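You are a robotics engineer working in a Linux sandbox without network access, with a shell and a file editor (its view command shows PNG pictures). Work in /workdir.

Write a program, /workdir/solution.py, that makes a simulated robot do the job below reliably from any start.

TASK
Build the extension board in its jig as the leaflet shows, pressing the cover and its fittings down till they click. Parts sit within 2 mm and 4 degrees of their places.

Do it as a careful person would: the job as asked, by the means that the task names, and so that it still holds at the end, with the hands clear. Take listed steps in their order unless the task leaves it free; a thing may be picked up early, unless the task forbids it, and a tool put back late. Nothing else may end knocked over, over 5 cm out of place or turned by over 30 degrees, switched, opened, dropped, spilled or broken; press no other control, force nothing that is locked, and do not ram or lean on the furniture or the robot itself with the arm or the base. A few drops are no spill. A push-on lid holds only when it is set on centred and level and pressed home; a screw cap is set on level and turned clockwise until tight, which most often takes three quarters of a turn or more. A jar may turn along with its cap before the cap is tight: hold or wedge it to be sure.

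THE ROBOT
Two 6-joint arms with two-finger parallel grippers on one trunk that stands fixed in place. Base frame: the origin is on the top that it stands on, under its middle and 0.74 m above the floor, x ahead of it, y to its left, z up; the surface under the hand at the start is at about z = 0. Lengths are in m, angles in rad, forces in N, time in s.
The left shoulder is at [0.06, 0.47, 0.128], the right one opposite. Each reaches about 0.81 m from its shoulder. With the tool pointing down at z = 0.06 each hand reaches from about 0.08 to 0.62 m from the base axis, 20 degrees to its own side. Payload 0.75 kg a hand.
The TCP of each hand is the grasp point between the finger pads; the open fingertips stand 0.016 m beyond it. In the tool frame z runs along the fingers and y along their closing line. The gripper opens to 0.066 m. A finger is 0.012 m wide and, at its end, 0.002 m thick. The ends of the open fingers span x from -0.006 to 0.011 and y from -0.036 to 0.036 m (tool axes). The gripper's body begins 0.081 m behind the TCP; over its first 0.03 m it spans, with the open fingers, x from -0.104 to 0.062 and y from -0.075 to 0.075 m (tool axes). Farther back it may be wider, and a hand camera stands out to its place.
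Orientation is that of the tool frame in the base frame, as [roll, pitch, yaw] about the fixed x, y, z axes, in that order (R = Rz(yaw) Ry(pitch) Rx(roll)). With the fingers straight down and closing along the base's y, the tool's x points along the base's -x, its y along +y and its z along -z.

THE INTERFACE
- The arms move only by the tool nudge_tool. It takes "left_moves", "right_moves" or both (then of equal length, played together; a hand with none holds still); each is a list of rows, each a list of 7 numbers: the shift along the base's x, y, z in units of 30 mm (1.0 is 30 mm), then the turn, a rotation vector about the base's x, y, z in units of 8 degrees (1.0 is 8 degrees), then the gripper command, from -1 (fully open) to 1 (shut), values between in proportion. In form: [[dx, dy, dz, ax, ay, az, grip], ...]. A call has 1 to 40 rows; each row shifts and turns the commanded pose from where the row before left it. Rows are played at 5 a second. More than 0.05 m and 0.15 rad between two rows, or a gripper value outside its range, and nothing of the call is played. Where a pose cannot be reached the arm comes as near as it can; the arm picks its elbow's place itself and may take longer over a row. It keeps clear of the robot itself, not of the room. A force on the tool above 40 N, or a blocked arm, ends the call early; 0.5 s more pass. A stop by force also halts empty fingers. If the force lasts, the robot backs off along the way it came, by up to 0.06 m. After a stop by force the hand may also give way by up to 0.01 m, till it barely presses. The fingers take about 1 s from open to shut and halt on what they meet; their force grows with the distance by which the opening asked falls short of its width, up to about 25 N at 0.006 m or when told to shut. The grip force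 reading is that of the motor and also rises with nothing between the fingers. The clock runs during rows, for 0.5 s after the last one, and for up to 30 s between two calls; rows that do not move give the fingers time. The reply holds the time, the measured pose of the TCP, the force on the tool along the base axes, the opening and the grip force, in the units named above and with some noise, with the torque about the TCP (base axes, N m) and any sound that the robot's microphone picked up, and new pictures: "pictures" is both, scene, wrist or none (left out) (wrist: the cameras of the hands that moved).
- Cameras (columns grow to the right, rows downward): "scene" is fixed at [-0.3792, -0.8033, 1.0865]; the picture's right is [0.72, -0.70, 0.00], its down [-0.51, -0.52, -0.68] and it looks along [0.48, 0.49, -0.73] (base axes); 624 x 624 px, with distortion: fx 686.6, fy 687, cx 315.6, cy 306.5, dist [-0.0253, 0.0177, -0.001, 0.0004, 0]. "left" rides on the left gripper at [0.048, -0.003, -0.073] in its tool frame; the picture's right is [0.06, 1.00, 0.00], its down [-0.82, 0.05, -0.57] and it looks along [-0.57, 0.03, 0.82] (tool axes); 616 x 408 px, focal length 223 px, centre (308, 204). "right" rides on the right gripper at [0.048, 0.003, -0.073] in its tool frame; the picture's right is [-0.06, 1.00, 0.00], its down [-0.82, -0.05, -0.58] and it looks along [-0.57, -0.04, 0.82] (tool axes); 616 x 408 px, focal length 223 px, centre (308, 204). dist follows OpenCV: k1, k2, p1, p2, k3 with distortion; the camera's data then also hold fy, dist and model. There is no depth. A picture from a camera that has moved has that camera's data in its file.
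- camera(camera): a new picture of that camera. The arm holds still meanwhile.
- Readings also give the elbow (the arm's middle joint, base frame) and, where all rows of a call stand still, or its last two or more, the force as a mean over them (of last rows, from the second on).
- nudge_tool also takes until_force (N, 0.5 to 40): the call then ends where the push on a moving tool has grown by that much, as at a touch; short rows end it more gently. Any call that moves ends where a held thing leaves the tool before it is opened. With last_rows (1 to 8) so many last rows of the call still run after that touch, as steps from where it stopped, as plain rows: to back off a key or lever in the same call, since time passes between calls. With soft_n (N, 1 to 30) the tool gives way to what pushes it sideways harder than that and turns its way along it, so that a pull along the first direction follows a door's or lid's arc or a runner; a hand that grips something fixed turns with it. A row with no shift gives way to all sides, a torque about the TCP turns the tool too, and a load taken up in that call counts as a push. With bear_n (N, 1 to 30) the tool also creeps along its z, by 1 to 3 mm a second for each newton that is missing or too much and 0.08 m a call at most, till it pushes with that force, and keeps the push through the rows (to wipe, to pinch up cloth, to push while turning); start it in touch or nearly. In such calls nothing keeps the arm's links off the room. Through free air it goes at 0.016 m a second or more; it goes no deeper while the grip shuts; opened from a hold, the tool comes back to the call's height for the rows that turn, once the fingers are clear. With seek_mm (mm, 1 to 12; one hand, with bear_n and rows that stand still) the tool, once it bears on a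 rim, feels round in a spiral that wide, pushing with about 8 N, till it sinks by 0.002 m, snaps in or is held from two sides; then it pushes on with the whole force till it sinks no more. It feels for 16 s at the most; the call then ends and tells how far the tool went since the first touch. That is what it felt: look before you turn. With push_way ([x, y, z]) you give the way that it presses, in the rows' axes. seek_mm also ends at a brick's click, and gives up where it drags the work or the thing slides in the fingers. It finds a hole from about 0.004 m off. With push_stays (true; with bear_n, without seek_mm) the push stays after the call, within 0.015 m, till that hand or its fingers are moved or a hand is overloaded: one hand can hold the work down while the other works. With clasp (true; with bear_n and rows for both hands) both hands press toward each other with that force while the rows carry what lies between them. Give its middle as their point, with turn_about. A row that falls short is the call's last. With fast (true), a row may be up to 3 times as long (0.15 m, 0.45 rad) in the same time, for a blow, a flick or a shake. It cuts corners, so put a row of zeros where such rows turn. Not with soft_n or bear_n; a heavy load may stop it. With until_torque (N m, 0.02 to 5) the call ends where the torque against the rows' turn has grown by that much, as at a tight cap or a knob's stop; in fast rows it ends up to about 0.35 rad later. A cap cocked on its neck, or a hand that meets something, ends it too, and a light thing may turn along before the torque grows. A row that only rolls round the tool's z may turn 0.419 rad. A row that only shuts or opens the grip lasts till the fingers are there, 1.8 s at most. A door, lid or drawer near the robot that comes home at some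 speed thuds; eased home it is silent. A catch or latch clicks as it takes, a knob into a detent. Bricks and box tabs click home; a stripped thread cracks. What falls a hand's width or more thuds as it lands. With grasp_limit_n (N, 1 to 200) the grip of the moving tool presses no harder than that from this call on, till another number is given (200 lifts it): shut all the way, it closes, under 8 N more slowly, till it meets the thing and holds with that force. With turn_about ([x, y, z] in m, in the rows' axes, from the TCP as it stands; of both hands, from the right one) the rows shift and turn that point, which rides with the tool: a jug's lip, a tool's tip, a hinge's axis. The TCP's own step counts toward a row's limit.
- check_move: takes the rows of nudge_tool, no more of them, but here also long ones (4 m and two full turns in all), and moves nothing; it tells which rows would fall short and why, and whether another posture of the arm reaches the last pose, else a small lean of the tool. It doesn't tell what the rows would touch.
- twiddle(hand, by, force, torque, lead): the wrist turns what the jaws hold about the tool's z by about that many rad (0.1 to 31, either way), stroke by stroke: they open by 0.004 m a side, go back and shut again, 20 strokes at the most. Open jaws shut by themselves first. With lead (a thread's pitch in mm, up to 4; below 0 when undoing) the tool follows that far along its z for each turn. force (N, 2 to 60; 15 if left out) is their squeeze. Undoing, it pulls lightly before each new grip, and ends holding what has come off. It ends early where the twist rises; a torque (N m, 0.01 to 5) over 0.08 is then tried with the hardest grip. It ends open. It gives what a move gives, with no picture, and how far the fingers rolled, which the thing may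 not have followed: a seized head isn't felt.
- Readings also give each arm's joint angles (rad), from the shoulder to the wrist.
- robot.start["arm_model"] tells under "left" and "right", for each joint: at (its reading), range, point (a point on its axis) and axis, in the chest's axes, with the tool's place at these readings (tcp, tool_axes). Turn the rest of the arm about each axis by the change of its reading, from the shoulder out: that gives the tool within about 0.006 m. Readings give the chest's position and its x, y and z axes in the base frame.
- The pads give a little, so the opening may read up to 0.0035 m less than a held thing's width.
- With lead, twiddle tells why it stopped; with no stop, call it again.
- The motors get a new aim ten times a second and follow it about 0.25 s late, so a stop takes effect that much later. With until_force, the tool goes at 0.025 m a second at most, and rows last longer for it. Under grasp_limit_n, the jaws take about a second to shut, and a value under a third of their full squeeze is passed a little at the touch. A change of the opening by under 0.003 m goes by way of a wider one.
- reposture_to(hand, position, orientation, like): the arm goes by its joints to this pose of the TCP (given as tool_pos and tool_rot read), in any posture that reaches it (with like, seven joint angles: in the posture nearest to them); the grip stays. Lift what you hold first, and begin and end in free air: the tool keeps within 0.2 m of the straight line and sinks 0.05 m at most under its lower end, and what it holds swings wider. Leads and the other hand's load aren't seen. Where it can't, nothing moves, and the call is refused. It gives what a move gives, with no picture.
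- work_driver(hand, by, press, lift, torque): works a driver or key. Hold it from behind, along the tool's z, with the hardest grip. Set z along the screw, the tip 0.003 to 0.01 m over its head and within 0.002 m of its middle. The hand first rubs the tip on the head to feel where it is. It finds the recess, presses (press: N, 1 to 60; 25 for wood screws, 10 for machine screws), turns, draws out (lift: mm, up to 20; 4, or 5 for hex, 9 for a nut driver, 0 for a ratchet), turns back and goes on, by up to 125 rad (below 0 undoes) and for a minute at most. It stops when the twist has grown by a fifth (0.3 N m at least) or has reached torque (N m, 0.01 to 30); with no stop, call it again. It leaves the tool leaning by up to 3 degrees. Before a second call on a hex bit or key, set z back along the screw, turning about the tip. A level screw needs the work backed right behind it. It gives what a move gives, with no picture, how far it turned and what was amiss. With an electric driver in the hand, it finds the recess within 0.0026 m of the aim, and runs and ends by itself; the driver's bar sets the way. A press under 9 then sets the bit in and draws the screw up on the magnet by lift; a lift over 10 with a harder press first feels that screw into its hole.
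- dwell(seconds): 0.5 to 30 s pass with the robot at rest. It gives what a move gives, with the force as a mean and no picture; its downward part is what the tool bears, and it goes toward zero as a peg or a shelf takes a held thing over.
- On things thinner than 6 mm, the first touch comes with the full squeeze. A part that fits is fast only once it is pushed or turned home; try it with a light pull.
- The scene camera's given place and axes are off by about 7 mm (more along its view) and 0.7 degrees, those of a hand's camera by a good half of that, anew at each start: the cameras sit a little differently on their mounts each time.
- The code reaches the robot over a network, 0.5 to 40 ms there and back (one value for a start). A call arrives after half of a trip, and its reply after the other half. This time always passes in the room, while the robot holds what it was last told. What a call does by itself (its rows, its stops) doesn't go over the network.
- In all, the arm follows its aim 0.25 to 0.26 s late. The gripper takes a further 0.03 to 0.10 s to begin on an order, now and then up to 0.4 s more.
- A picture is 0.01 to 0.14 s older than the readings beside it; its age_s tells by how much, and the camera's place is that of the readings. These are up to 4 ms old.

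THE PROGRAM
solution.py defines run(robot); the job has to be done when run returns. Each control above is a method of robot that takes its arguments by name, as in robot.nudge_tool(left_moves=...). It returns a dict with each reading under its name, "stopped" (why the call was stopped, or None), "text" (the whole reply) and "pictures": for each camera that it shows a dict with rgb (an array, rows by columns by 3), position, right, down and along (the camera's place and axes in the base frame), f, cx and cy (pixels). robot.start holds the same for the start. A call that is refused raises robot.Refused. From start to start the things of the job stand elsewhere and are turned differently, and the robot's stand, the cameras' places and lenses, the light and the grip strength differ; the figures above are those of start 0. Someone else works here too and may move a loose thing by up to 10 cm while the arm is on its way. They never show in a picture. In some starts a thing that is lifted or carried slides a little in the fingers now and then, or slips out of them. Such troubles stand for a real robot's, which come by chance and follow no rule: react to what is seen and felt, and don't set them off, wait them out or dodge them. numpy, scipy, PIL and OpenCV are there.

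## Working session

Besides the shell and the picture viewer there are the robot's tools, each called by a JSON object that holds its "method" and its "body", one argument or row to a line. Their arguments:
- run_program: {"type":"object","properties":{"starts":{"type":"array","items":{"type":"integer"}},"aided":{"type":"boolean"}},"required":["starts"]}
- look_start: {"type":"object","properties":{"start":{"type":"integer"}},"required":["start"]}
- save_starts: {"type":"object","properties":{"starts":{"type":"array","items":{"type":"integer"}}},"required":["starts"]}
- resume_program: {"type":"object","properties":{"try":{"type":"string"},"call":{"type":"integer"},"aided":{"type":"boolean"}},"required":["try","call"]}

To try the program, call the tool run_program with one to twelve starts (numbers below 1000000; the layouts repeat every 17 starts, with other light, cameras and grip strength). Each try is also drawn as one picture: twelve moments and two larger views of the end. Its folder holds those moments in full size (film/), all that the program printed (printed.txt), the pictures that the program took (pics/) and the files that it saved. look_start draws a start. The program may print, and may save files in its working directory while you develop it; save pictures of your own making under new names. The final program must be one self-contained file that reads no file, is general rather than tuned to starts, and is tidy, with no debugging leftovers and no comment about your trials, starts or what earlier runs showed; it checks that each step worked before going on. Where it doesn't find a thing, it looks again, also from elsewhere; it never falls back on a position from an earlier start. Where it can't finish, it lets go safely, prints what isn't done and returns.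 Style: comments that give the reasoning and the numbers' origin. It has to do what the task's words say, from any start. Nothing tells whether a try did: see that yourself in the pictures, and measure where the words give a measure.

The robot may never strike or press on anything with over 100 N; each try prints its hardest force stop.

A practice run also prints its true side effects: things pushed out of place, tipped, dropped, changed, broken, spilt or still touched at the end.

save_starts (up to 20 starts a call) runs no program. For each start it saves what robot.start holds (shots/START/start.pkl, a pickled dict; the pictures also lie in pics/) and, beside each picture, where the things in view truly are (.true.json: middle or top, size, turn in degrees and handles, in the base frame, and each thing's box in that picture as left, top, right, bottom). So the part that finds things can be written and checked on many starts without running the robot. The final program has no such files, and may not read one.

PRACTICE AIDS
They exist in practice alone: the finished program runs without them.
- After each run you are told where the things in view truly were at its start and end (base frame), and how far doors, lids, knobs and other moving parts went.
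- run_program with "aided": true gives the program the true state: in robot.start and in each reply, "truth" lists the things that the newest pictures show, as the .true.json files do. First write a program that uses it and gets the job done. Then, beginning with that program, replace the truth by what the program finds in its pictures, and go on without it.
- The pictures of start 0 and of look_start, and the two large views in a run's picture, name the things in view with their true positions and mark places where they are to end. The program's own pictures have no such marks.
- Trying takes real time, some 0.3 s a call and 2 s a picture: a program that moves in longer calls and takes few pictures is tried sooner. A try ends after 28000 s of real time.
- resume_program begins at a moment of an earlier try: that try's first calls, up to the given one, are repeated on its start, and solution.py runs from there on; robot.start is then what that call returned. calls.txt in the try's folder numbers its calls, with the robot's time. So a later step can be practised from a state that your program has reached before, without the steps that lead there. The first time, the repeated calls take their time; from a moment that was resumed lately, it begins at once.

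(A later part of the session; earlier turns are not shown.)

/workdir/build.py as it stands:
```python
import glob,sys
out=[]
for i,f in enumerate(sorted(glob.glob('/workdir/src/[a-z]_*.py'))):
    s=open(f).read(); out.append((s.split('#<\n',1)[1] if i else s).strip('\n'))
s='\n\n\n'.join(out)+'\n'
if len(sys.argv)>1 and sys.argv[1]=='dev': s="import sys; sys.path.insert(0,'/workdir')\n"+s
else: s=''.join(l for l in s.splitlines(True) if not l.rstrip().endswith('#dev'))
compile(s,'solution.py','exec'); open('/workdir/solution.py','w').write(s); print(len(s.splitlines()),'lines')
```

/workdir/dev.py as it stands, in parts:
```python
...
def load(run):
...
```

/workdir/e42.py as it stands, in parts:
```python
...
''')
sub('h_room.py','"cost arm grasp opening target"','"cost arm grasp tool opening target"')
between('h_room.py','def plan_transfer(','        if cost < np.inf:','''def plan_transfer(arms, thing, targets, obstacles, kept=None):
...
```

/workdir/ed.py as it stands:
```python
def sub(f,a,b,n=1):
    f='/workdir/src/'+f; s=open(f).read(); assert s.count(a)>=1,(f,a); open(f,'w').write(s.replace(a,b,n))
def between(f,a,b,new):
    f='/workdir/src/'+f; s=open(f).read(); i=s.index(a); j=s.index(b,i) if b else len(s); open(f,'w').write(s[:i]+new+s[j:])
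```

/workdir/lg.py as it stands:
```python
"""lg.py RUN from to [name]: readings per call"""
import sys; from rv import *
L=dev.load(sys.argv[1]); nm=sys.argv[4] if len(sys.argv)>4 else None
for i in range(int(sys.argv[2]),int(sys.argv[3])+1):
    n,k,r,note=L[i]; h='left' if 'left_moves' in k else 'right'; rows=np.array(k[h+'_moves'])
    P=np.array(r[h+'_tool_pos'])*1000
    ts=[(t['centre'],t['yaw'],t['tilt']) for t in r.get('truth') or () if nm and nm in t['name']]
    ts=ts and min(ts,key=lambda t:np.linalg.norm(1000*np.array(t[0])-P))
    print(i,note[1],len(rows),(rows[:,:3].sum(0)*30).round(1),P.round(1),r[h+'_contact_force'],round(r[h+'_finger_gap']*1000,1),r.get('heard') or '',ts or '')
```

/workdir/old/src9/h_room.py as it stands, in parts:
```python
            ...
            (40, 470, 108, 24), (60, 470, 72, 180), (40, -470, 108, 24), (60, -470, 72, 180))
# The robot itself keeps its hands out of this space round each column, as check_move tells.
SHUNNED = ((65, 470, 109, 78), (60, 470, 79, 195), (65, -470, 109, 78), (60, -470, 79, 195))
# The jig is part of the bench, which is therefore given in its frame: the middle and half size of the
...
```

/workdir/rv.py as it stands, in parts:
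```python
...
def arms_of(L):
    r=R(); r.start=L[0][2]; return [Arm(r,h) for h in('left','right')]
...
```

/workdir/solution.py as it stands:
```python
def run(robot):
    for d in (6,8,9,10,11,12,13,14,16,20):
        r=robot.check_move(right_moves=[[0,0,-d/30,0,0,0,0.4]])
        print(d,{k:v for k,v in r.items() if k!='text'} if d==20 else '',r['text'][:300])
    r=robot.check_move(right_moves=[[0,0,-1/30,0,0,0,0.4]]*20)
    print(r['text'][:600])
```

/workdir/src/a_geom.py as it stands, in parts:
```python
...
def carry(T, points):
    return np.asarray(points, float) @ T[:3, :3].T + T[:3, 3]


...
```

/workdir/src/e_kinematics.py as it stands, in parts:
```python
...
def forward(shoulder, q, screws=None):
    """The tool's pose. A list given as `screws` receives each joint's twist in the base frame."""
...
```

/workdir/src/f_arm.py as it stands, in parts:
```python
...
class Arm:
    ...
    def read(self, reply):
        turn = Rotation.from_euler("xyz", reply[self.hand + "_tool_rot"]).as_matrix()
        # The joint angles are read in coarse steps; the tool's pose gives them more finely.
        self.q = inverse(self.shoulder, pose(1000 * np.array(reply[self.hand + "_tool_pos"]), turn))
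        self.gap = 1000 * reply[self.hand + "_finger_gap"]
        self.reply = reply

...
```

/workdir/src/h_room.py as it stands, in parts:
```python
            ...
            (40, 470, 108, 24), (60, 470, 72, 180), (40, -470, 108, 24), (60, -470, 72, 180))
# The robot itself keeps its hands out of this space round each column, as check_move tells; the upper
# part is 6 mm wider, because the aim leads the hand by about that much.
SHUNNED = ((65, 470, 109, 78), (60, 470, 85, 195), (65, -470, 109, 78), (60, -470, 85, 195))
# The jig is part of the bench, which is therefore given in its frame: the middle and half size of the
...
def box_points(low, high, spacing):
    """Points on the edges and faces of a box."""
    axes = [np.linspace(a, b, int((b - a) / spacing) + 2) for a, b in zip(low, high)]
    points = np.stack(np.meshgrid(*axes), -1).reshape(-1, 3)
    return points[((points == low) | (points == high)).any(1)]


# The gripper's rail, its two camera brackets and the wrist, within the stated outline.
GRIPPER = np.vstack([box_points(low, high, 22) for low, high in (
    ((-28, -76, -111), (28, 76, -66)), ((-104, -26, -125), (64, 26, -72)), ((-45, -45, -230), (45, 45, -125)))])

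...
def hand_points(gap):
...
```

```bash
cd /workdir && export OMP_NUM_THREADS=1 && cp old/dev_036.py solution.py; cat rp.py | head -30; awk '$1>=106 && $1<=135' runs/034_start75/trace.txt | grep -v "fit \|reject\|reg \|board" | cut -c1-170; python lg.py 034_start75 109 134; for r in 023_start22 025_start26 026_start26; do wc runs/$r/printed.txt; head -c 1200 runs/$r/printed.txt; done
```

```text
"""rp.py OUT RUN...: fresh discovery in every free-handed view, labelled by the truth"""
import sys,pickle; from rv import *
import j_lookout as J
from j_lookout import *
NAMES={k.name:k for k in SOUGHT}
def setup(L,v,loose=False):
    note=L[min(v.i+1,len(L)-1)][3]; room=Room(); arms=[v.arm,v.arm]; lo=Lookout(arms,room)
    lo.calibrate=lambda *a:None; lo.register=lambda v:None; lo.put_down=lambda t:setattr(t,'T',v.camera@t.sighting[2]); lo.calibration.covariance=np.diag(np.r_[np.tile(np.r_[[.002]*6,.5,.5,.5,[.002]*3,.3,.001,.001],2),.5,.5,.002]**2)
    for n,T,seat in note[2]:
        k=NAMES[n]
        if seat is not None or not k.grips or loose:
            t=Thing(rests_of(k)[0],T); t.seat=seat; t.distance=50; room.things.append(t)
            if k is JIG: lo.jig=t; lo.tied=True
    return lo
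def one(L,v,rows,run):
    lo=setup(L,v)
    if not lo.tied: return
    got=[]; J.trace=lambda *e:got.append(e); LOG.clear()
    s=lo.observe(v); tr=[(k,T) for k,T in truth(v.reply.get('truth') or []) if k.grips]
    for e in got:
        if e[0] in('fit','reject') and NAMES[e[1]].grips:
            k=NAMES[e[1]]; true=any(kk is k and np.linalg.norm((T[:3,3]-e[7])[:2])<16 for kk,T in tr)
            rows.append((run,v.i,e[0],e[1],true,*e[3:7],np.linalg.norm(e[7]-v.camera[:3,3]),e[7]))
    for k,T in tr:
        if any(t.kind is k and np.linalg.norm((t.T-T)[:2,3])<16 for t in lo.room.things) or T[2,3]>8: continue
        rest=rests_of(k)[0]; pl=rest.place(T)[None]; sh=s.pixels(rest,pl)[1].mean(); c=command(v.camera,pl,rest.radius)[0]
        if sh>(.9 if k.radius<60 else .7) and c>.5: rows.append((run,v.i,'missed',k.name,True,sh,c,0,0,np.linalg.norm(T[:3,3]-v.camera[:3,3]),T[:3,3]))
if __name__=='__main__':
    rows=[]
    for run in sys.argv[2:]:
108 seat black strip 0.58 0.62 623 [0.3 1.8 0.9] [0.1 -0.1 -0.2 0.3 0.2 -0.4] [0.1 1.0 -0.1 5.6 0.2 -0.5]
108 truth [-1.5 -1.1 0.8 0.1 0.0 0.1]
108 == terminal block 205.60
108 plan terminal block left 3.66 48 [94.7 353.8 0.0] [-8.6 0.0 -24.6 0.0 18.0 0.0] [202.8 119.1 13.5]
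110 plan terminal block left 2.55 48 [96.3 353.8 -0.0] [-8.6 0.0 -24.6 0.0 18.0 0.0] [202.8 119.1 13.5]
111 plan terminal block left 2.57 48 [96.3 353.9 0.0] [-8.6 0.0 -24.6 0.0 18.0 0.0] [202.8 119.1 13.5]
112 home [1.7 -4.6 -16.5] 0.81
113 home [1.7 -4.2 -17.1] 0.64
114 home [1.7 -4.1 -17.1] 0.64
114 EV setback terminal block descend something is in the way of the left hand
114 == terminal block 371.90
115 EV adrift [0.2 -55.7 -39.6 0.9 95.3 -2.7]
117 seat green strip 0.51 0.52 493 [1.2 0.3 0.1] [1.1 0.2 0.1 0.0 -0.0 0.0] [1.2 0.2 0.0 -0.0 0.0 0.1]
117 truth [-2.2 -1.5 0.6 0.0 0.0 0.1]
118 seat red strip 0.52 0.51 577 [0.3 0.5 0.3] [0.2 0.1 -0.0 0.1 0.1 0.1] [0.2 0.4 0.1 1.0 0.1 0.1]
118 truth [-1.9 -0.3 0.6 0.1 0.0 0.1]
119 seat black strip 0.51 0.53 617 [0.1 0.8 0.4] [-0.2 0.1 0.0 0.0 0.1 -0.2] [-0.1 0.4 0.1 1.4 0.2 -0.3]
119 truth [-1.8 -0.2 0.5 -0.0 0.0 0.0]
119 plan terminal block left 3.97 48 [96.5 353.8 0.0] [-8.6 0.0 -24.6 0.0 18.0 0.0] [202.8 118.2 14.1]
120 plan terminal block left 2.96 48 [96.6 353.7 0.0] [-8.6 0.0 -24.6 0.0 18.0 0.0] [202.8 118.2 14.1]
121 EV adrift [6.7 164.9 102.4 0.3 -270.1 15.5]
121 plan terminal block left 2.96 48 [96.8 353.8 0.0] [-8.6 0.0 -24.6 0.0 18.0 0.0] [202.8 118.2 14.1]
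122 home [3.4 -4.0 -60.4] 0.13
123 home [5.5 -8.4 -62.3] 0.41
124 home [6.2 -12.1 -63.8] 0.71
124 EV setback terminal block descend something is in the way of the left hand
124 == terminal block 399.00
125 EV adrift [2.6 95.3 144.7 0.6 -268.0 3.0]
127 seat green strip 0.52 0.52 483 [1.1 0.3 0.3] [1.0 0.2 0.1 -0.0 -0.0 0.1] [1.0 0.2 0.1 -0.2 0.1 -0.1]
127 truth [-1.9 -1.1 0.4 0.1 0.0 0.1]
128 seat red strip 0.52 0.52 567 [0.2 0.8 0.6] [0.2 0.2 0.1 0.1 0.1 0.1] [0.1 0.8 0.2 2.6 0.2 0.0]
128 truth [-1.8 -0.4 0.6 0.1 0.0 0.1]
129 seat black strip 0.50 0.52 625 [0.1 0.8 0.6] [-0.1 0.1 0.0 0.1 0.2 -0.2] [-0.1 0.5 0.1 1.9 0.2 -0.2]
129 truth [-1.7 -0.2 0.3 0.2 0.0 0.0]
129 plan terminal block left 6.75 48 [96.8 353.6 0.0] [-8.6 0.0 -24.6 0.0 18.0 0.0] [203.1 118.2 14.3]
130 lost to overlap pilot lens [121.8 172.9 0.0]
130 new pilot lens 0 1.16 [121.7 173.6 0.0]
130 plan terminal block left 5.76 48 [96.7 353.7 0.0] [-8.6 0.0 -24.6 0.0 18.0 0.0] [203.1 118.2 14.3]
131 plan terminal block left 5.76 48 [96.5 353.7 0.0] [-8.6 0.0 -24.6 0.0 18.0 0.0] [203.1 118.2 14.3]
132 home [0.6 0.5 -0.3] 0.27
109 hover 30 [  48.5 -484.8  123.4] [ 289.4 -482.3  201.7] [5.9, 0.7, 2.9] 65.4  
110 hover 17 [-191.6 -135.3 -118.4] [ 98.4 347.9  95. ] [1.4, 0.0, 3.0] 48.0  
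111 close 8 [  0.7   1.3 -44.3] [ 98.5 349.2  50.3] [2.2, -0.2, 3.0] 48.0  
112 descend 8 [ 0.7  1.9 -6. ] [ 96.9 352.5  53.4] [1.9, -0.9, -3.4] 48.0  
113 descend 8 [-1.5  3.8 -4.9] [ 96.9 352.2  54. ] [2.9, -2.5, -2.9] 48.0  
114 descend 8 [-1.1  3.  -3.9] [ 96.9 352.1  54. ] [1.4, -1.2, -2.7] 48.0  
115 recover 4 [-0.6  0.9 38.4] [ 96.9 352.1  54. ] [2.0, -3.0, -2.2] 48.0  
116 recover 1 [0. 0. 0.] [ 96.9 352.1  54. ] [2.2, -3.0, -2.0] 48.0  
117 verify 26 [ 150.9 -349.5   38.1] [244.4   0.4  85.2] [-7.1, 10.7, -1.2] 65.9  
118 verify 4 [-38.5  -1.1  -8. ] [210.1   1.3  67.5] [7.2, -12.2, -1.3] 65.9  
119 verify 4 [37.  -0.2 -7.7] [244.2  -0.3  70.8] [-7.5, 10.8, -0.7] 65.9  
120 hover 25 [-149.3  351.6    2. ] [ 97.4 349.5  97.2] [1.7, 0.5, 3.5] 48.0  
121 close 8 [ -0.2   1.4 -44.3] [ 95.9 352.1  97.5] [3.2, -3.5, 0.8] 48.0  
122 descend 8 [  3.7  -3.3 -60.8] [ 95.8 352.1  96.9] [2.3, -2.7, 1.1] 48.0  
123 descend 8 [-0.6  4.1 -4.9] [ 93.7 356.3  98.7] [-1.3, -0.7, 2.5] 48.0  
124 descend 8 [-0.3  3.3 -3.9] [ 93.  359.9 100.1] [-0.6, 0.3, 3.4] 48.0  
125 recover 4 [-4.9  9.6 80.1] [ 88.3 372.  175.7] [-0.9, -0.6, -4.5] 48.0  
126 recover 1 [0. 0. 0.] [ 88.4 371.9 175.8] [-0.4, -1.5, -3.4] 48.0  
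127 verify 23 [ 161.1 -371.8  -84.4] [247.   -1.4  86.4] [-8.1, 10.7, -1.0] 65.9  
128 verify 4 [-39.6  -1.2  -7.3] [212.4  -1.2  67.7] [6.2, -12.3, -1.9] 65.9  
129 verify 4 [36.8  0.2 -7.2] [243.9  -1.9  72. ] [-7.0, 10.7, 0.0] 65.9  
130 hover 24 [-148.8  351.7    1.8] [ 99.1 347.6  82.7] [1.4, 0.2, 3.4] 48.0  
131 close 7 [ -0.3   0.7 -41.9] [ 98.7 349.4  40.5] [1.2, 0.4, 3.5] 48.0  
132 descend 8 [ 0.5 -0.1 -3.9] [ 98.2 347.9  37.2] [-1.0, -0.2, 3.0] 48.0  
133 descend 7 [-0.  0. -8.] [ 98.3 348.3  27.8] [-0.3, -1.9, 1.7] 48.0  
134 descend 4 [-0.   0.  -4.3] [ 98.5 348.3  24.7] [-2.7, -1.7, 3.0] 48.0  
0 0 0 runs/023_start22/printed.txt
  1 103 501 runs/025_start26/printed.txt
{'stopped': None, 'text': "right hand would fall short: row 20, 21, 22, 23, 24, 25, 26, 27, 28, 29, 30, 31, 32, 33, 34, 35, 36, 37, 38 (row 20: the arm would meet the robot's body; short by 0.006 m and 0.0 rad; no clear posture reaches the last pose from here)", 'right hand would fall short': "row 20, 21, 22, 23, 24, 25, 26, 27, 28, 29, 30, 31, 32, 33, 34, 35, 36, 37, 38 (row 20: the arm would meet the robot's body; short by 0.006 m and 0.0 rad; no clear posture reaches the last pose from here)"
   6  727 5354 runs/026_start26/printed.txt
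66 -1 (row 12: the arm would meet the robot's body; short by 0.003
66 1 (row 12: the arm would meet the robot's body; short by 0.003
0 -1 (row 23: the arm would meet the robot's body; short by 0.004
0 1 (row 23: the arm would meet the robot's body; short by 0.004
{'stopped': None, 'text': "right hand would fall short: row 3 (row 3: the arm would meet the robot's body; short by 0.031 m and 0.0 rad; another posture of the arm reaches the last pose)", 'right hand would fall short': "row 3 (row 3: the arm would meet the robot's body; short by 0.031 m and 0.0 rad; another posture of the arm reaches the last pose)", 'truth': [{'name': 'white lower shell', 'centre': [0.222, 0.357, 0.011], 'size': [0.265, 0.058, 0.022], 'yaw': 83.0, 'tilt': 0, 'foot_top_z': [0.0, 0.022]}, {'name': 'red contact strip', 'centre': [0.454, -0.388, 0.012], 'size': [0.176, 0.008, 0.023], 'yaw': -66.0, 'tilt': 0, 'foot_top_z': [0.0, 0.023]}, {'name': 'green contact strip', 'centre': [0.044, -0.313, 0.012], 'size': [0.176, 0.008, 0.023], 'yaw': -110.0, 'tilt': 0, 'foot_top_z': [0.0, 0.023]}, {'name': 'black contact strip', 'centre': [0.2, -0.279, 0.017], 'size': [0.176, 0.008, 0.023], 'yaw': -89.0, 'tilt': 0, 'foo
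```

```bash
cd /workdir && export OMP_NUM_THREADS=1 && for r in runs/*_start75 runs/*_start58 runs/*_start92 runs/*_start109 runs/*_start41 runs/*_start24 runs/*_start7; do [ -f $r/trace.txt ] && echo $r $(grep "plan terminal" $r/trace.txt | tail -1 | cut -c1-150) $(grep -c "setback terminal" $r/trace.txt); done; cat rv.py | head -40
```

```text
runs/033_start75 108 plan terminal block left 2.58 48 [96.2 353.9 0.0] [-8.6 0.0 -24.6 0.0 18.0 0.0] [202.5 119.1 14.2] 0
runs/034_start75 172 plan terminal block left 0.17 34 [180.2 238.7 0.0] [-0.0 4.0 -25.0 0.0 0.0 -90.0] [202.4 118.5 14.0] 4
runs/035_start75 115 plan terminal block left 2.61 48 [96.1 353.7 0.0] [-8.6 0.0 -24.6 0.0 18.0 0.0] [202.0 118.7 13.9] 0
runs/030_start58 146 plan terminal block left 9.75 48 [96.6 353.4 0.0] [-12.3 0.0 -22.6 0.0 36.0 0.0] [202.9 118.6 13.9] 3
runs/035_start58 100 plan terminal block left 2.67 48 [95.6 353.9 0.0] [-8.6 0.0 -24.6 0.0 18.0 0.0] [201.9 118.6 14.1] 0
runs/035_start92 101 plan terminal block left 2.66 48 [96.0 354.2 0.0] [-8.6 0.0 -24.6 0.0 18.0 0.0] [201.7 119.3 14.0] 0
runs/035_start109 153 plan terminal block left 2.56 48 [96.1 353.4 0.0] [-8.6 0.0 -24.6 0.0 18.0 0.0] [201.9 119.2 13.8] 0
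runs/028_start41 101 plan terminal block left 2.62 48 [95.8 354.0 0.0] [-8.6 0.0 -24.6 0.0 18.0 0.0] [202.4 118.8 14.4] 0
runs/024_start24 114 plan terminal block left 4.32 44 [95.4 354.5 0.0] [-10.0 0.0 -24.1 0.0 24.0 0.0] [201.3 118.2 14.2] 0
"""Views of a logged run, with the calibration that the run had (or none)."""
from vis import *
from h_room import *
from lay import truth,shot_truth,KIND
class R: pass
def arms_of(L):
    r=R(); r.start=L[0][2]; return [Arm(r,h) for h in('left','right')]
def views(run,logged=True):
    L=dev.load(run); arms=arms_of(L)
    for i,(n,k,r,note) in enumerate(L):
        for j,a in enumerate(arms):
            if a.hand in (r.get('pictures') or {}):
                a.read(r)
                if logged and i+1<len(L) and L[i+1][3]: a.offsets,a.mount,_,a.stand=(*L[i+1][3][3][j],np.eye(4))[:4]
                v=a.view(); v.i,v.note,v.reply=i,note,r; yield v
```

```bash
cd /workdir && export OMP_NUM_THREADS=1 && cat > z32.py <<'E'
from rv import *
import sys
L=dev.load(sys.argv[1]); arms=arms_of(L)
for i in map(int,sys.argv[3:]):
    a=arms[int(sys.argv[2])]; a.read(L[i][2]); T=forward(a.shoulder,a.q)
    P=hand_points(round(a.gap)); W=carry(T,P); d=np.hypot(*(W-a.shoulder)[:,:2].T)
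    print(i,'q',a.q.round(2),'x axis',T[:3,0].round(2),'z',T[:3,2].round(2))
    for k in np.argsort(d)[:2]: print('   ',P[k].round(),W[k].round(),d[k].round(1))
    lo=np.hypot(*(W-a.shoulder-[5,0,0])[:,:2].T); m=W[:,2]<78
    k=np.flatnonzero(m)[lo[m].argmin()] if m.any() else None
    if k is not None: print('    low',P[k].round(),W[k].round(),lo[k].round(1))
E
python z32.py 034_start75 0 110 111 112 114 120 121 124 130 131 134; echo; python z32.py 031_start68 1 130 131 132; echo; python z32.py 036_start119 1 86 123; cat runs/026_start26/calls.txt | tail -8 | cut -c1-200
```

```text
110 q [-1.21 -0.45  2.5  -0.04  1.4  -0.12] x axis [-0.45  0.84  0.31] z [-0.14  0.28 -0.95]
    [ 64.  26. -72.] [103. 394. 183.] 87.3
    [ 64.   9. -72.] [ 88. 386. 183.] 88.7
111 q [-1.21 -0.33  2.59 -0.03  1.2  -0.1 ] x axis [-0.43  0.84  0.32] z [-0.14  0.29 -0.95]
    [ 64.  26. -72.] [104. 394. 139.] 87.8
    [ 64.   9. -72.] [ 89. 386. 139.] 88.6
    low [ 9. 25. 15.] [115. 372.  39.] 109.5
112 q [-1.21 -0.34  2.59 -0.03  1.23 -0.09] x axis [-0.43  0.84  0.33] z [-0.15  0.3  -0.94]
    [ 64.  26. -72.] [103. 396. 143.] 85.4
    [ 64.   9. -72.] [ 88. 389. 143.] 86.0
    low [ 9. 25. 15.] [113. 376.  42.] 105.8
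114 q [-1.22 -0.34  2.59 -0.03  1.23 -0.1 ] x axis [-0.43  0.84  0.33] z [-0.14  0.3  -0.94]
    [ 64.  26. -72.] [103. 396. 143.] 85.2
    [ 64.   9. -72.] [ 88. 389. 143.] 85.9
    low [ 9. 25. 15.] [113. 375.  43.] 106.1
120 q [-1.21 -0.46  2.5  -0.04  1.41 -0.11] x axis [-0.44  0.84  0.31] z [-0.14  0.27 -0.95]
    [ 64.  26. -72.] [103. 396. 185.] 85.6
    [ 64.   9. -72.] [ 87. 388. 185.] 86.6
121 q [-1.22 -0.47  2.51 -0.04  1.42 -0.11] x axis [-0.44  0.84  0.32] z [-0.14  0.28 -0.95]
    [ 64.  26. -72.] [101. 398. 186.] 83.3
    [ 64.   9. -72.] [ 86. 390. 186.] 84.4
124 q [-1.22 -0.49  2.52 -0.04  1.45 -0.11] x axis [-0.43  0.84  0.34] z [-0.15  0.3  -0.94]
    [ 64.  26. -72.] [ 99. 404. 189.] 77.1
    [ 64.   9. -72.] [ 84. 396. 189.] 77.9
130 q [-1.21 -0.42  2.53 -0.03  1.35 -0.1 ] x axis [-0.43  0.85  0.31] z [-0.14  0.28 -0.95]
    [ 64.  26. -72.] [104. 394. 171.] 88.3
    [ 64.   9. -72.] [ 89. 386. 171.] 89.0
    low [ 9. 25. 15.] [115. 371.  71.] 111.4
131 q [-1.21 -0.31  2.62 -0.03  1.15 -0.1 ] x axis [-0.44  0.85  0.31] z [-0.13  0.28 -0.95]
    [ 64.  26. -72.] [103. 395. 129.] 86.4
    [ 64.   9. -72.] [ 88. 387. 129.] 87.2
    low [ 9. 25. 15.] [115. 372.  29.] 109.5
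134 q [-1.21 -0.24  2.64 -0.04  1.07 -0.09] x axis [-0.44  0.84  0.31] z [-0.15  0.28 -0.95]
    [ 64.  26. -72.] [104. 394. 113.] 87.7
    [ 64.   9. -72.] [ 89. 386. 113.] 88.6
    low [ 9. 26. 15.] [115. 372.  13.] 110.1

130 q [-0.05 -0.46  2.69  0.13  0.92  1.37] x axis [-0.07  0.99  0.1 ] z [-0.    0.1  -0.99]
    [   9.  -76. -111.] [ 140. -465.  151.] 80.5
    [  9. -76. -96.] [ 140. -463.  136.] 80.6
    low [-19. -42. -38.] [ 175. -483.   76.] 111.2
131 q [-0.05 -0.43  2.7   0.14  0.88  1.37] x axis [-0.06  0.99  0.1 ] z [-0.    0.1  -0.99]
    [   9.  -76. -111.] [ 141. -464.  144.] 81.0
    [  9. -76. -96.] [ 141. -463.  129.] 81.1
    low [ 17. -42. -38.] [ 174. -447.   72.] 111.0
132 q [-0.05 -0.41  2.71  0.14  0.86  1.36] x axis [-0.07  0.99  0.1 ] z [-0.01  0.1  -0.99]
    [   9.  -76. -111.] [ 141. -464.  139.] 81.1
    [  9. -76. -96.] [ 141. -463.  124.] 81.2
    low [ 17. -42. -38.] [ 173. -447.   67.] 110.9

86 q [ 0.72 -0.18  2.63 -0.47  1.08 -0.61] x axis [ 0.05 -0.86  0.5 ] z [ 0.03 -0.5  -0.86]
    [ 28.  76. -66.] [ 137. -438.  101.] 83.5
    [ 28.  76. -81.] [ 137. -430.  114.] 86.3
    low [-28.  76. -66.] [ 134. -389.   73.] 106.1
123 q [ 0.75 -0.14  2.61 -0.52  1.15  2.6 ] x axis [-0.05  0.81 -0.59] z [ 0.04 -0.59 -0.81]
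    [-28. -76. -66.] [ 139. -437.  105.] 85.3
    [-28. -76. -81.] [ 138. -428.  117.] 88.6
    low [ 28. -76. -66.] [ 136. -392.   72.] 105.6
1 0.9 s nudge_tool
2 1.0 s check_move
3 1.0 s check_move
4 3.7 s nudge_tool
5 3.8 s check_move
6 3.8 s check_move
7 3.8 s check_move
8 3.8 s check_move
```

```bash
cd /workdir && export OMP_NUM_THREADS=1 && python - <<'E'
from ed import *
sub('h_room.py','''# The robot itself keeps its hands out of this space round each column, as check_move tells; the upper
# part is 6 mm wider, because the aim leads the hand by about that much.
SHUNNED = ((65, 470, 109, 78), (60, 470, 85, 195), (65, -470, 109, 78), (60, -470, 85, 195))''','''# The robot itself keeps its hands out of this space round each column, as check_move tells.
SHUNNED = ((65, 470, 109, 78), (60, 470, 79, 195), (65, -470, 109, 78), (60, -470, 79, 195))''',1)
sub('h_room.py','''# The gripper's rail, its two camera brackets and the wrist, within the stated outline.
GRIPPER = np.vstack([box_points(low, high, 22) for low, high in (
    ((-28, -76, -111), (28, 76, -66)), ((-104, -26, -125), (64, 26, -72)), ((-45, -45, -230), (45, 45, -125)))])''',
'''# The gripper's rail, its two camera brackets and the wrist, within the stated outline, and the back of
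# the camera's housing, which stands out of it.
GRIPPER = np.vstack([box_points(low, high, 22) for low, high in (
    ((-28, -76, -111), (28, 76, -66)), ((-104, -26, -125), (64, 26, -72)), ((-45, -45, -230), (45, 45, -125)),
    ((64, -22, -100), (74, 22, -80)))])''',1)
import pickle
L=pickle.load(open('runs/036_start117/log.pkl','rb'))
for i in range(len(L)-1,0,-1):
    s=[t['centre'] for t in L[i][2].get('truth') or () if 'socket' in t['name']]
    if len(s)==4: print(i,s); break
E
awk '$1>=132 && $1<=150' runs/036_start111/trace.txt | grep -v "reject\|reg \|board" | cut -c1-170; python lg.py 036_start111 135 142 cover
```

```text
389 [[0.25, -0.124, 0.049], [0.25, -0.078, 0.049], [0.25, -0.032, 0.049], [0.25, 0.014, 0.049]]
132 fit cover 0 0.82 0.46 957 48.14 [325.2 17.4 0.0]
132 plan cover right -0.70 66 [325.6 19.2 0.0] [4.0 0.0 -26.5 -0.0 -0.0 -180.0] [201.7 21.6 22.0]
133 home [-1.1 0.2 3.6] 0.25
134 home [0.8 0.9 3.2] 0.31
135 home [0.8 0.0 3.1] 0.21
140 EV setback cover descend the fingers do not get down beside the cover
140 == cover 399.80
142 fit leaflet 0 0.72 0.33 479 50.12 [406.5 19.9 0.0]
142 fit cover 0 0.86 0.53 846 55.35 [325.4 18.9 0.0]
143 seat terminal block 0.57 0.57 148 [0.4 0.4 0.7] [-0.2 -0.3 0.4 -0.1 0.2 0.1] [-0.4 -0.3 0.5 -0.3 0.6 0.2]
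143 truth [-1.7 2.9 0.8 0.3 0.0 0.1]
144 seat green strip 0.48 0.49 582 [0.2 0.6 0.5] [0.1 -0.4 0.2 0.1 0.1 -0.1] [0.1 -0.5 0.2 0.1 0.2 0.1]
144 truth [-1.2 2.7 0.2 0.3 0.0 0.1]
145 seat red strip 0.49 0.50 577 [0.6 0.4 0.4] [0.6 -0.0 -0.1 0.1 -0.3 0.2] [0.6 0.3 -0.1 1.8 -0.1 -0.1]
145 truth [-1.2 1.5 0.3 0.4 0.0 0.2]
146 seat black strip 0.49 0.46 632 [0.3 0.7 0.5] [0.2 0.1 0.1 0.1 -0.2 0.0] [0.3 0.5 0.0 2.2 -0.2 -0.1]
146 truth [-1.5 1.5 0.6 0.3 0.0 0.1]
146 plan cover left 0.34 66 [325.7 19.2 0.0] [-4.0 0.0 -26.5 0.0 0.0 0.0] [201.7 22.6 22.0]
148 fit leaflet 0 0.68 0.34 415 56.97 [403.6 24.9 0.0]
148 fit cover 0 0.92 0.49 746 62.80 [326.2 19.9 0.0]
148 plan cover left -0.66 66 [326.4 18.4 0.0] [-4.0 0.0 -26.5 0.0 0.0 0.0] [202.2 21.4 22.0]
149 fit cover 0 0.78 0.38 1083 67.60 [326.4 19.0 0.0]
149 plan cover left -0.66 66 [325.7 18.9 0.0] [-4.0 0.0 -26.5 0.0 0.0 0.0] [202.2 21.8 22.6]
150 home [0.1 0.4 0.4] 0.04
135 descend 8 [0.4 0.4 1.8] [323.1  20.4  44.4] [4.6, 8.0, 1.0] 66.0  ([0.325, 0.022, 0.014], 93.0, 0)
136 descend 7 [ 0. -0. -8.] [323.   20.9  39.3] [2.5, 4.4, 1.5] 66.0  ([0.325, 0.022, 0.014], 93.0, 0)
137 descend 5 [ 0.   0.  -5.1] [323.4  21.4  37.2] [1.6, 2.2, 2.5] 66.0  ([0.325, 0.022, 0.014], 93.0, 0)
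138 descend 3 [-0.  -0.  -2.1] [322.7  20.7  33.5] [2.2, 3.7, 1.8] 66.0  ([0.325, 0.022, 0.014], 93.0, 0)
139 descend 4 [ 0.   0.  -3.7] [322.8  21.2  32. ] [-0.9, -1.7, 1.6] 66.0  ([0.325, 0.022, 0.014], 93.0, 0)
140 descend 3 [ 0.   0.  -1.5] [323.   21.4  31.3] [1.2, 1.1, 3.2] 66.0  ([0.325, 0.022, 0.014], 93.0, 0)
141 recover 6 [ 1.2  3.9 69.3] [322.6  23.4  80.1] [1.1, 1.2, -4.2] 66.0  ([0.325, 0.022, 0.014], 93.0, 0)
142 recover 1 [0. 0. 0.] [322.6  23.6  80.5] [0.0, -0.3, -4.1] 66.0  ([0.325, 0.022, 0.014], 93.0, 0)
```

View /workdir/runs/036_start117/film.png

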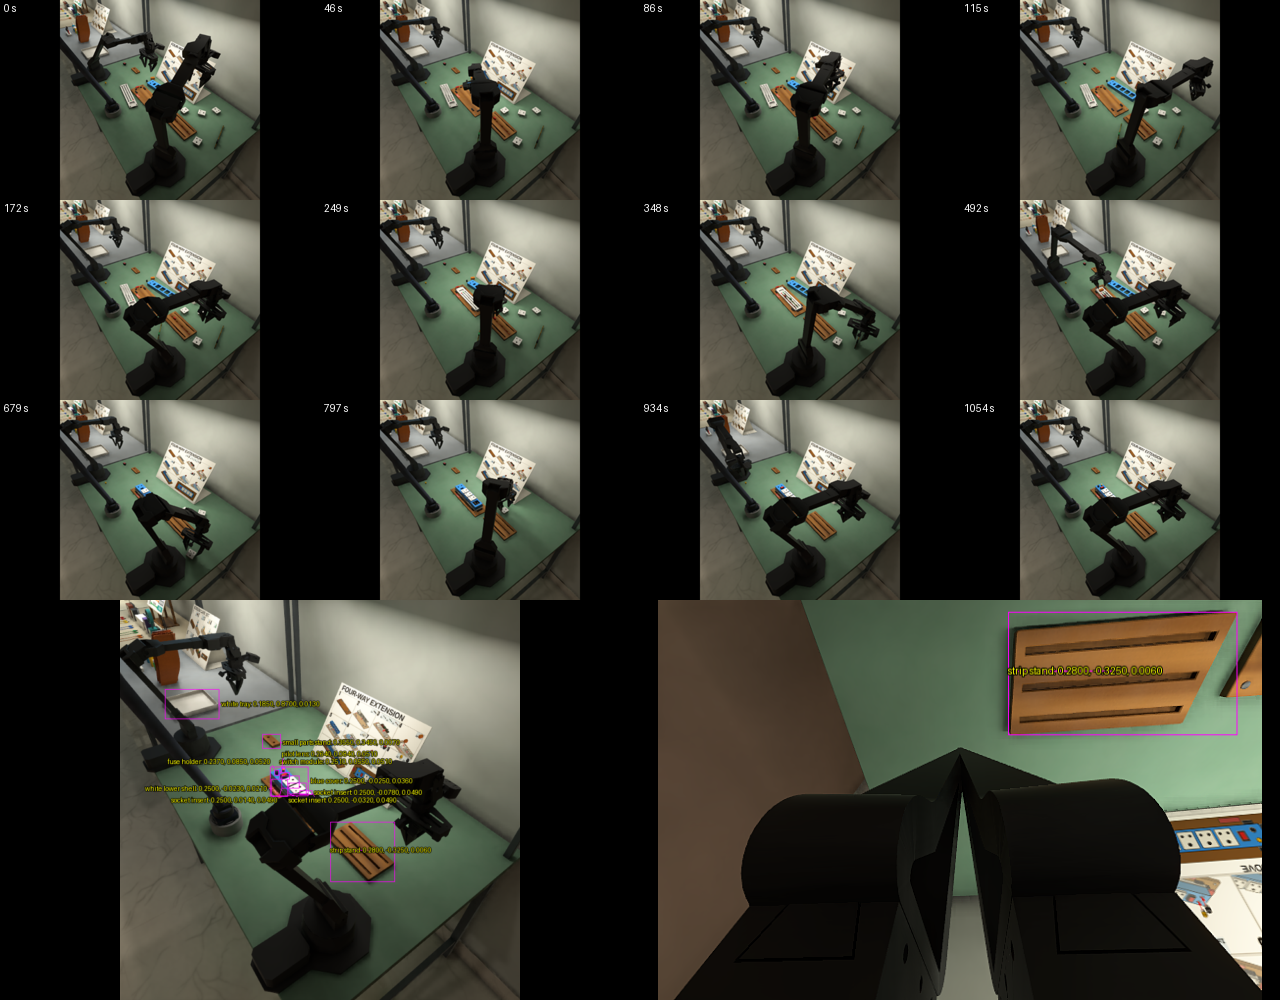

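```bash
cd /workdir && export OMP_NUM_THREADS=1 && python build.py dev
```

```text
2344 lines
```

{"method": "run_program", "body": {
  "starts": [119,75,126,136,143,153],
  "aided": true
}}

```text
start 119: the program ran to its end; ended at 934 s after 363 calls; force stops 0; side effects: none; picture: runs/038_start119/film.png
truly, at the start (base frame, m): white lower shell middle [0.281, 0.282, 0.011], turned -90.0 degrees; red contact strip middle [0.29, -0.361, 0.017], turned -87.0 degrees; green contact strip middle [0.322, -0.359, 0.017], turned -87.0 degrees; black contact strip middle [0.214, -0.405, 0.012], turned -87.0 degrees; terminal block middle [0.113, 0.043, 0.01], turned 57.0 degrees; blue cover middle [0.371, -0.031, 0.014], turned 99.0 degrees; socket insert middle [0.413, -0.527, 0.01], turned 1.0 degrees; socket insert middle [0.033, -0.188, 0.01], turned 9.0 degrees; socket insert middle [0.436, -0.344, 0.01], turned -104.0 degrees; socket insert middle [0.568, -0.358, 0.01], turned -127.0 degrees; switch module middle [0.214, 0.3, 0.011], turned -31.0 degrees; fuse holder middle [0.408, 0.237, 0.011], turned 43.0 degrees; pilot lens middle [0.401, 0.491, 0.01], turned -99.0 degrees; leaflet middle [0.565, -0.043, 0.133], turned -90.0 degrees; strip stand middle [0.29, -0.361, 0.006], turned -87.0 degrees; small parts stand middle [0.355, 0.345, 0.007], turned -90.0 degrees
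truly, at the end (base frame, m): white lower shell middle [0.251, -0.023, 0.021], turned -90.0 degrees; blue cover middle [0.251, -0.025, 0.036], turned -90.0 degrees; socket insert middle [0.25, -0.032, 0.049], turned -90.0 degrees; socket insert middle [0.25, -0.078, 0.049], turned -90.0 degrees; socket insert middle [0.25, -0.124, 0.049], turned -90.0 degrees; socket insert middle [0.251, 0.014, 0.049], turned -90.0 degrees; switch module middle [0.251, 0.054, 0.05], turned -90.0 degrees; fuse holder middle [0.237, 0.084, 0.052], turned 121.0 degrees; pilot lens middle [0.264, 0.084, 0.051], turned -61.0 degrees; strip stand middle [0.286, -0.362, 0.006], turned -87.0 degrees; small parts stand middle [0.355, 0.345, 0.007], turned -90.0 degrees

start 75: the program ran to its end; ended at 1669 s after 547 calls; force stops 0; side effects: none; picture: runs/038_start75/film.png
truly, at the start (base frame, m): white lower shell middle [0.207, 0.357, 0.011], turned -86.0 degrees; red contact strip middle [0.23, -0.275, 0.017], turned -90.0 degrees; green contact strip middle [0.336, -0.508, 0.012], turned 171.0 degrees; black contact strip middle [0.115, -0.191, 0.012], turned -162.0 degrees; terminal block middle [0.094, 0.352, 0.01], turned -64.0 degrees; blue cover middle [0.303, 0.077, 0.014], turned -84.0 degrees; socket insert middle [0.528, -0.289, 0.01], turned 16.0 degrees; socket insert middle [0.056, -0.321, 0.01], turned -70.0 degrees; socket insert middle [0.32, -0.111, 0.01], turned 174.0 degrees; socket insert middle [0.268, -0.414, 0.01], turned -95.0 degrees; switch module middle [0.398, 0.431, 0.011], turned 64.0 degrees; fuse holder middle [0.372, 0.257, 0.011], turned 136.0 degrees; pilot lens middle [0.119, 0.173, 0.01], turned 45.0 degrees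; leaflet middle [0.512, 0.025, 0.133], turned -88.0 degrees; strip stand middle [0.23, -0.275, 0.006], turned -90.0 degrees; small parts stand middle [0.305, 0.395, 0.007], turned -90.0 degrees
truly, at the end (base frame, m): white lower shell middle [0.201, 0.027, 0.021], turned -90.0 degrees; blue cover middle [0.201, 0.025, 0.036], turned -90.0 degrees; socket insert middle [0.201, 0.064, 0.049], turned -90.0 degrees; socket insert middle [0.201, -0.028, 0.049], turned -90.0 degrees; socket insert middle [0.201, -0.074, 0.049], turned -90.0 degrees; socket insert middle [0.201, 0.018, 0.049], turned -90.0 degrees; switch module middle [0.201, 0.104, 0.05], turned -90.0 degrees; fuse holder middle [0.187, 0.134, 0.052], turned 0.0 degrees; pilot lens middle [0.214, 0.134, 0.051], turned -36.0 degrees; small parts stand middle [0.305, 0.395, 0.007], turned -90.0 degrees; strip stand middle [0.23, -0.276, 0.006], turned -90.0 degrees

start 126: the program ran to its end; ended at 836 s after 340 calls; force stops 0; side effects: none; picture: runs/038_start126/film.png
truly, at the start (base frame, m): white lower shell middle [0.207, 0.357, 0.011], turned -86.0 degrees; red contact strip middle [0.23, -0.275, 0.017], turned -90.0 degrees; green contact strip middle [0.336, -0.508, 0.012], turned 171.0 degrees; black contact strip middle [0.115, -0.191, 0.012], turned -162.0 degrees; terminal block middle [0.094, 0.352, 0.01], turned -64.0 degrees; blue cover middle [0.303, 0.077, 0.014], turned -84.0 degrees; socket insert middle [0.528, -0.289, 0.01], turned 16.0 degrees; socket insert middle [0.056, -0.321, 0.01], turned -70.0 degrees; socket insert middle [0.32, -0.111, 0.01], turned 174.0 degrees; socket insert middle [0.268, -0.414, 0.01], turned -95.0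 degrees; switch module middle [0.398, 0.431, 0.011], turned 64.0 degrees; fuse holder middle [0.372, 0.257, 0.011], turned 136.0 degrees; pilot lens middle [0.119, 0.173, 0.01], turned 45.0 degrees; leaflet middle [0.512, 0.025, 0.133], turned -88.0 degrees; strip stand middle [0.23, -0.275, 0.006], turned -90.0 degrees; small parts stand middle [0.305, 0.395, 0.007], turned -90.0 degrees
truly, at the end (base frame, m): white lower shell middle [0.2, 0.027, 0.021], turned -90.0 degrees; blue cover middle [0.2, 0.025, 0.036], turned -90.0 degrees; socket insert middle [0.2, 0.018, 0.049], turned -90.0 degrees; socket insert middle [0.2, 0.064, 0.049], turned -91.0 degrees; socket insert middle [0.2, -0.074, 0.049], turned -90.0 degrees; socket insert middle [0.2, -0.028, 0.049], turned -91.0 degrees; switch module middle [0.201, 0.104, 0.051], turned -90.0 degrees; fuse holder middle [0.187, 0.135, 0.052], turned -90.0 degrees; pilot lens middle [0.214, 0.134, 0.051], turned -36.0 degrees; small parts stand middle [0.305, 0.395, 0.007], turned -90.0 degrees; strip stand middle [0.23, -0.277, 0.006], turned -90.0 degrees

start 136: the program ran to its end; ended at 917 s after 370 calls; force stops 0; side effects: none; picture: runs/038_start136/film.png
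truly, at the start (base frame, m): white lower shell middle [0.281, 0.282, 0.011], turned -90.0 degrees; red contact strip middle [0.29, -0.361, 0.017], turned -87.0 degrees; green contact strip middle [0.322, -0.359, 0.017], turned -87.0 degrees; black contact strip middle [0.214, -0.405, 0.012], turned -87.0 degrees; terminal block middle [0.113, 0.043, 0.01], turned 57.0 degrees; blue cover middle [0.371, -0.031, 0.014], turned 99.0 degrees; socket insert middle [0.413, -0.527, 0.01], turned 1.0 degrees; socket insert middle [0.033, -0.188, 0.01], turned 9.0 degrees; socket insert middle [0.436, -0.344, 0.01], turned -104.0 degrees; socket insert middle [0.568, -0.358, 0.01], turned -127.0 degrees; switch module middle [0.214, 0.3, 0.011], turned -31.0 degrees; fuse holder middle [0.408, 0.237, 0.011], turned 43.0 degrees; pilot lens middle [0.401, 0.491, 0.01], turned -99.0 degrees; strip stand middle [0.29, -0.361, 0.006], turned -87.0 degrees; leaflet middle [0.565, -0.043, 0.133], turned -90.0 degrees; small parts stand middle [0.355, 0.345, 0.007], turned -90.0 degrees
truly, at the end (base frame, m): white lower shell middle [0.251, -0.024, 0.021], turned -90.0 degrees; blue cover middle [0.251, -0.025, 0.036], turned -90.0 degrees; socket insert middle [0.25, -0.032, 0.049], turned -90.0 degrees; socket insert middle [0.25, -0.078, 0.049], turned -90.0 degrees; socket insert middle [0.25, -0.124, 0.049], turned -90.0 degrees; socket insert middle [0.251, 0.014, 0.049], turned -90.0 degrees; switch module middle [0.251, 0.054, 0.051], turned -90.0 degrees; fuse holder middle [0.237, 0.084, 0.052], turned -21.0 degrees; pilot lens middle [0.264, 0.084, 0.051], turned -63.0 degrees; strip stand middle [0.289, -0.361, 0.006], turned -87.0 degrees; small parts stand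 middle [0.355, 0.345, 0.007], turned -90.0 degrees; white tray middle [0.185, 0.87, 0.013], turned -90.0 degrees

start 143: the program ran to its end; ended at 866 s after 368 calls; force stops 0; side effects: none; picture: runs/038_start143/film.png
truly, at the start (base frame, m): white lower shell middle [0.207, 0.357, 0.011], turned -86.0 degrees; red contact strip middle [0.23, -0.275, 0.017], turned -90.0 degrees; green contact strip middle [0.336, -0.508, 0.012], turned 171.0 degrees; black contact strip middle [0.115, -0.191, 0.012], turned -162.0 degrees; terminal block middle [0.094, 0.352, 0.01], turned -64.0 degrees; blue cover middle [0.303, 0.077, 0.014], turned -84.0 degrees; socket insert middle [0.528, -0.289, 0.01], turned 16.0 degrees; socket insert middle [0.056, -0.321, 0.01], turned -70.0 degrees; socket insert middle [0.32, -0.111, 0.01], turned 174.0 degrees; socket insert middle [0.268, -0.414, 0.01], turned -95.0 degrees; switch module middle [0.398, 0.431, 0.011], turned 64.0 degrees; fuse holder middle [0.372, 0.257, 0.011], turned 136.0 degrees; pilot lens middle [0.119, 0.173, 0.01], turned 45.0 degrees; leaflet middle [0.512, 0.025, 0.133], turned -88.0 degrees; strip stand middle [0.23, -0.275, 0.006], turned -90.0 degrees; small parts stand middle [0.305, 0.395, 0.007], turned -90.0 degrees
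truly, at the end (base frame, m): white lower shell middle [0.201, 0.027, 0.021], turned -90.0 degrees; blue cover middle [0.201, 0.025, 0.036], turned -90.0 degrees; socket insert middle [0.201, 0.018, 0.049], turned -90.0 degrees; socket insert middle [0.201, 0.064, 0.049], turned -90.0 degrees; socket insert middle [0.2, -0.074, 0.049], turned -90.0 degrees; socket insert middle [0.2, -0.028, 0.049], turned -90.0 degrees; switch module middle [0.201, 0.104, 0.051], turned -90.0 degrees; fuse holder middle [0.187, 0.134, 0.052], turned 20.0 degrees; pilot lens middle [0.214, 0.134, 0.051], turned -28.0 degrees; small parts stand middle [0.305, 0.395, 0.007], turned -90.0 degrees; strip stand middle [0.23, -0.277, 0.006], turned -90.0 degrees

start 153: the program ran to its end; ended at 810 s after 318 calls; force stops 0; side effects: none; picture: runs/038_start153/film.png
truly, at the start (base frame, m): white lower shell middle [0.281, 0.282, 0.011], turned -90.0 degrees; red contact strip middle [0.29, -0.361, 0.017], turned -87.0 degrees; green contact strip middle [0.322, -0.359, 0.017], turned -87.0 degrees; black contact strip middle [0.214, -0.405, 0.012], turned -87.0 degrees; terminal block middle [0.113, 0.043, 0.01], turned 57.0 degrees; blue cover middle [0.371, -0.031, 0.014], turned 99.0 degrees; socket insert middle [0.413, -0.527, 0.01], turned 1.0 degrees; socket insert middle [0.033, -0.188, 0.01], turned 9.0 degrees; socket insert middle [0.436, -0.344, 0.01], turned -104.0 degrees; socket insert middle [0.568, -0.358, 0.01], turned -127.0 degrees; switch module middle [0.214, 0.3, 0.011], turned -31.0 degrees; fuse holder middle [0.408, 0.237, 0.011], turned 43.0 degrees; pilot lens middle [0.401, 0.491, 0.01], turned -99.0 degrees; leaflet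 middle [0.565, -0.043, 0.133], turned -90.0 degrees; small parts stand middle [0.355, 0.345, 0.007], turned -90.0 degrees; strip stand middle [0.29, -0.361, 0.006], turned -87.0 degrees
truly, at the end (base frame, m): white lower shell middle [0.25, -0.024, 0.021], turned -90.0 degrees; blue cover middle [0.25, -0.025, 0.036], turned -90.0 degrees; socket insert middle [0.25, -0.032, 0.049], turned -90.0 degrees; socket insert middle [0.25, -0.078, 0.049], turned -90.0 degrees; socket insert middle [0.25, -0.124, 0.049], turned -90.0 degrees; socket insert middle [0.25, 0.014, 0.049], turned -90.0 degrees; switch module middle [0.251, 0.054, 0.051], turned -90.0 degrees; fuse holder middle [0.237, 0.084, 0.052], turned 120.0 degrees; pilot lens middle [0.264, 0.084, 0.051], turned -53.0 degrees; strip stand middle [0.286, -0.362, 0.006], turned -87.0 degrees; small parts stand middle [0.355, 0.345, 0.007], turned -90.0 degrees; white tray middle [0.185, 0.87, 0.013], turned -90.0 degrees
```

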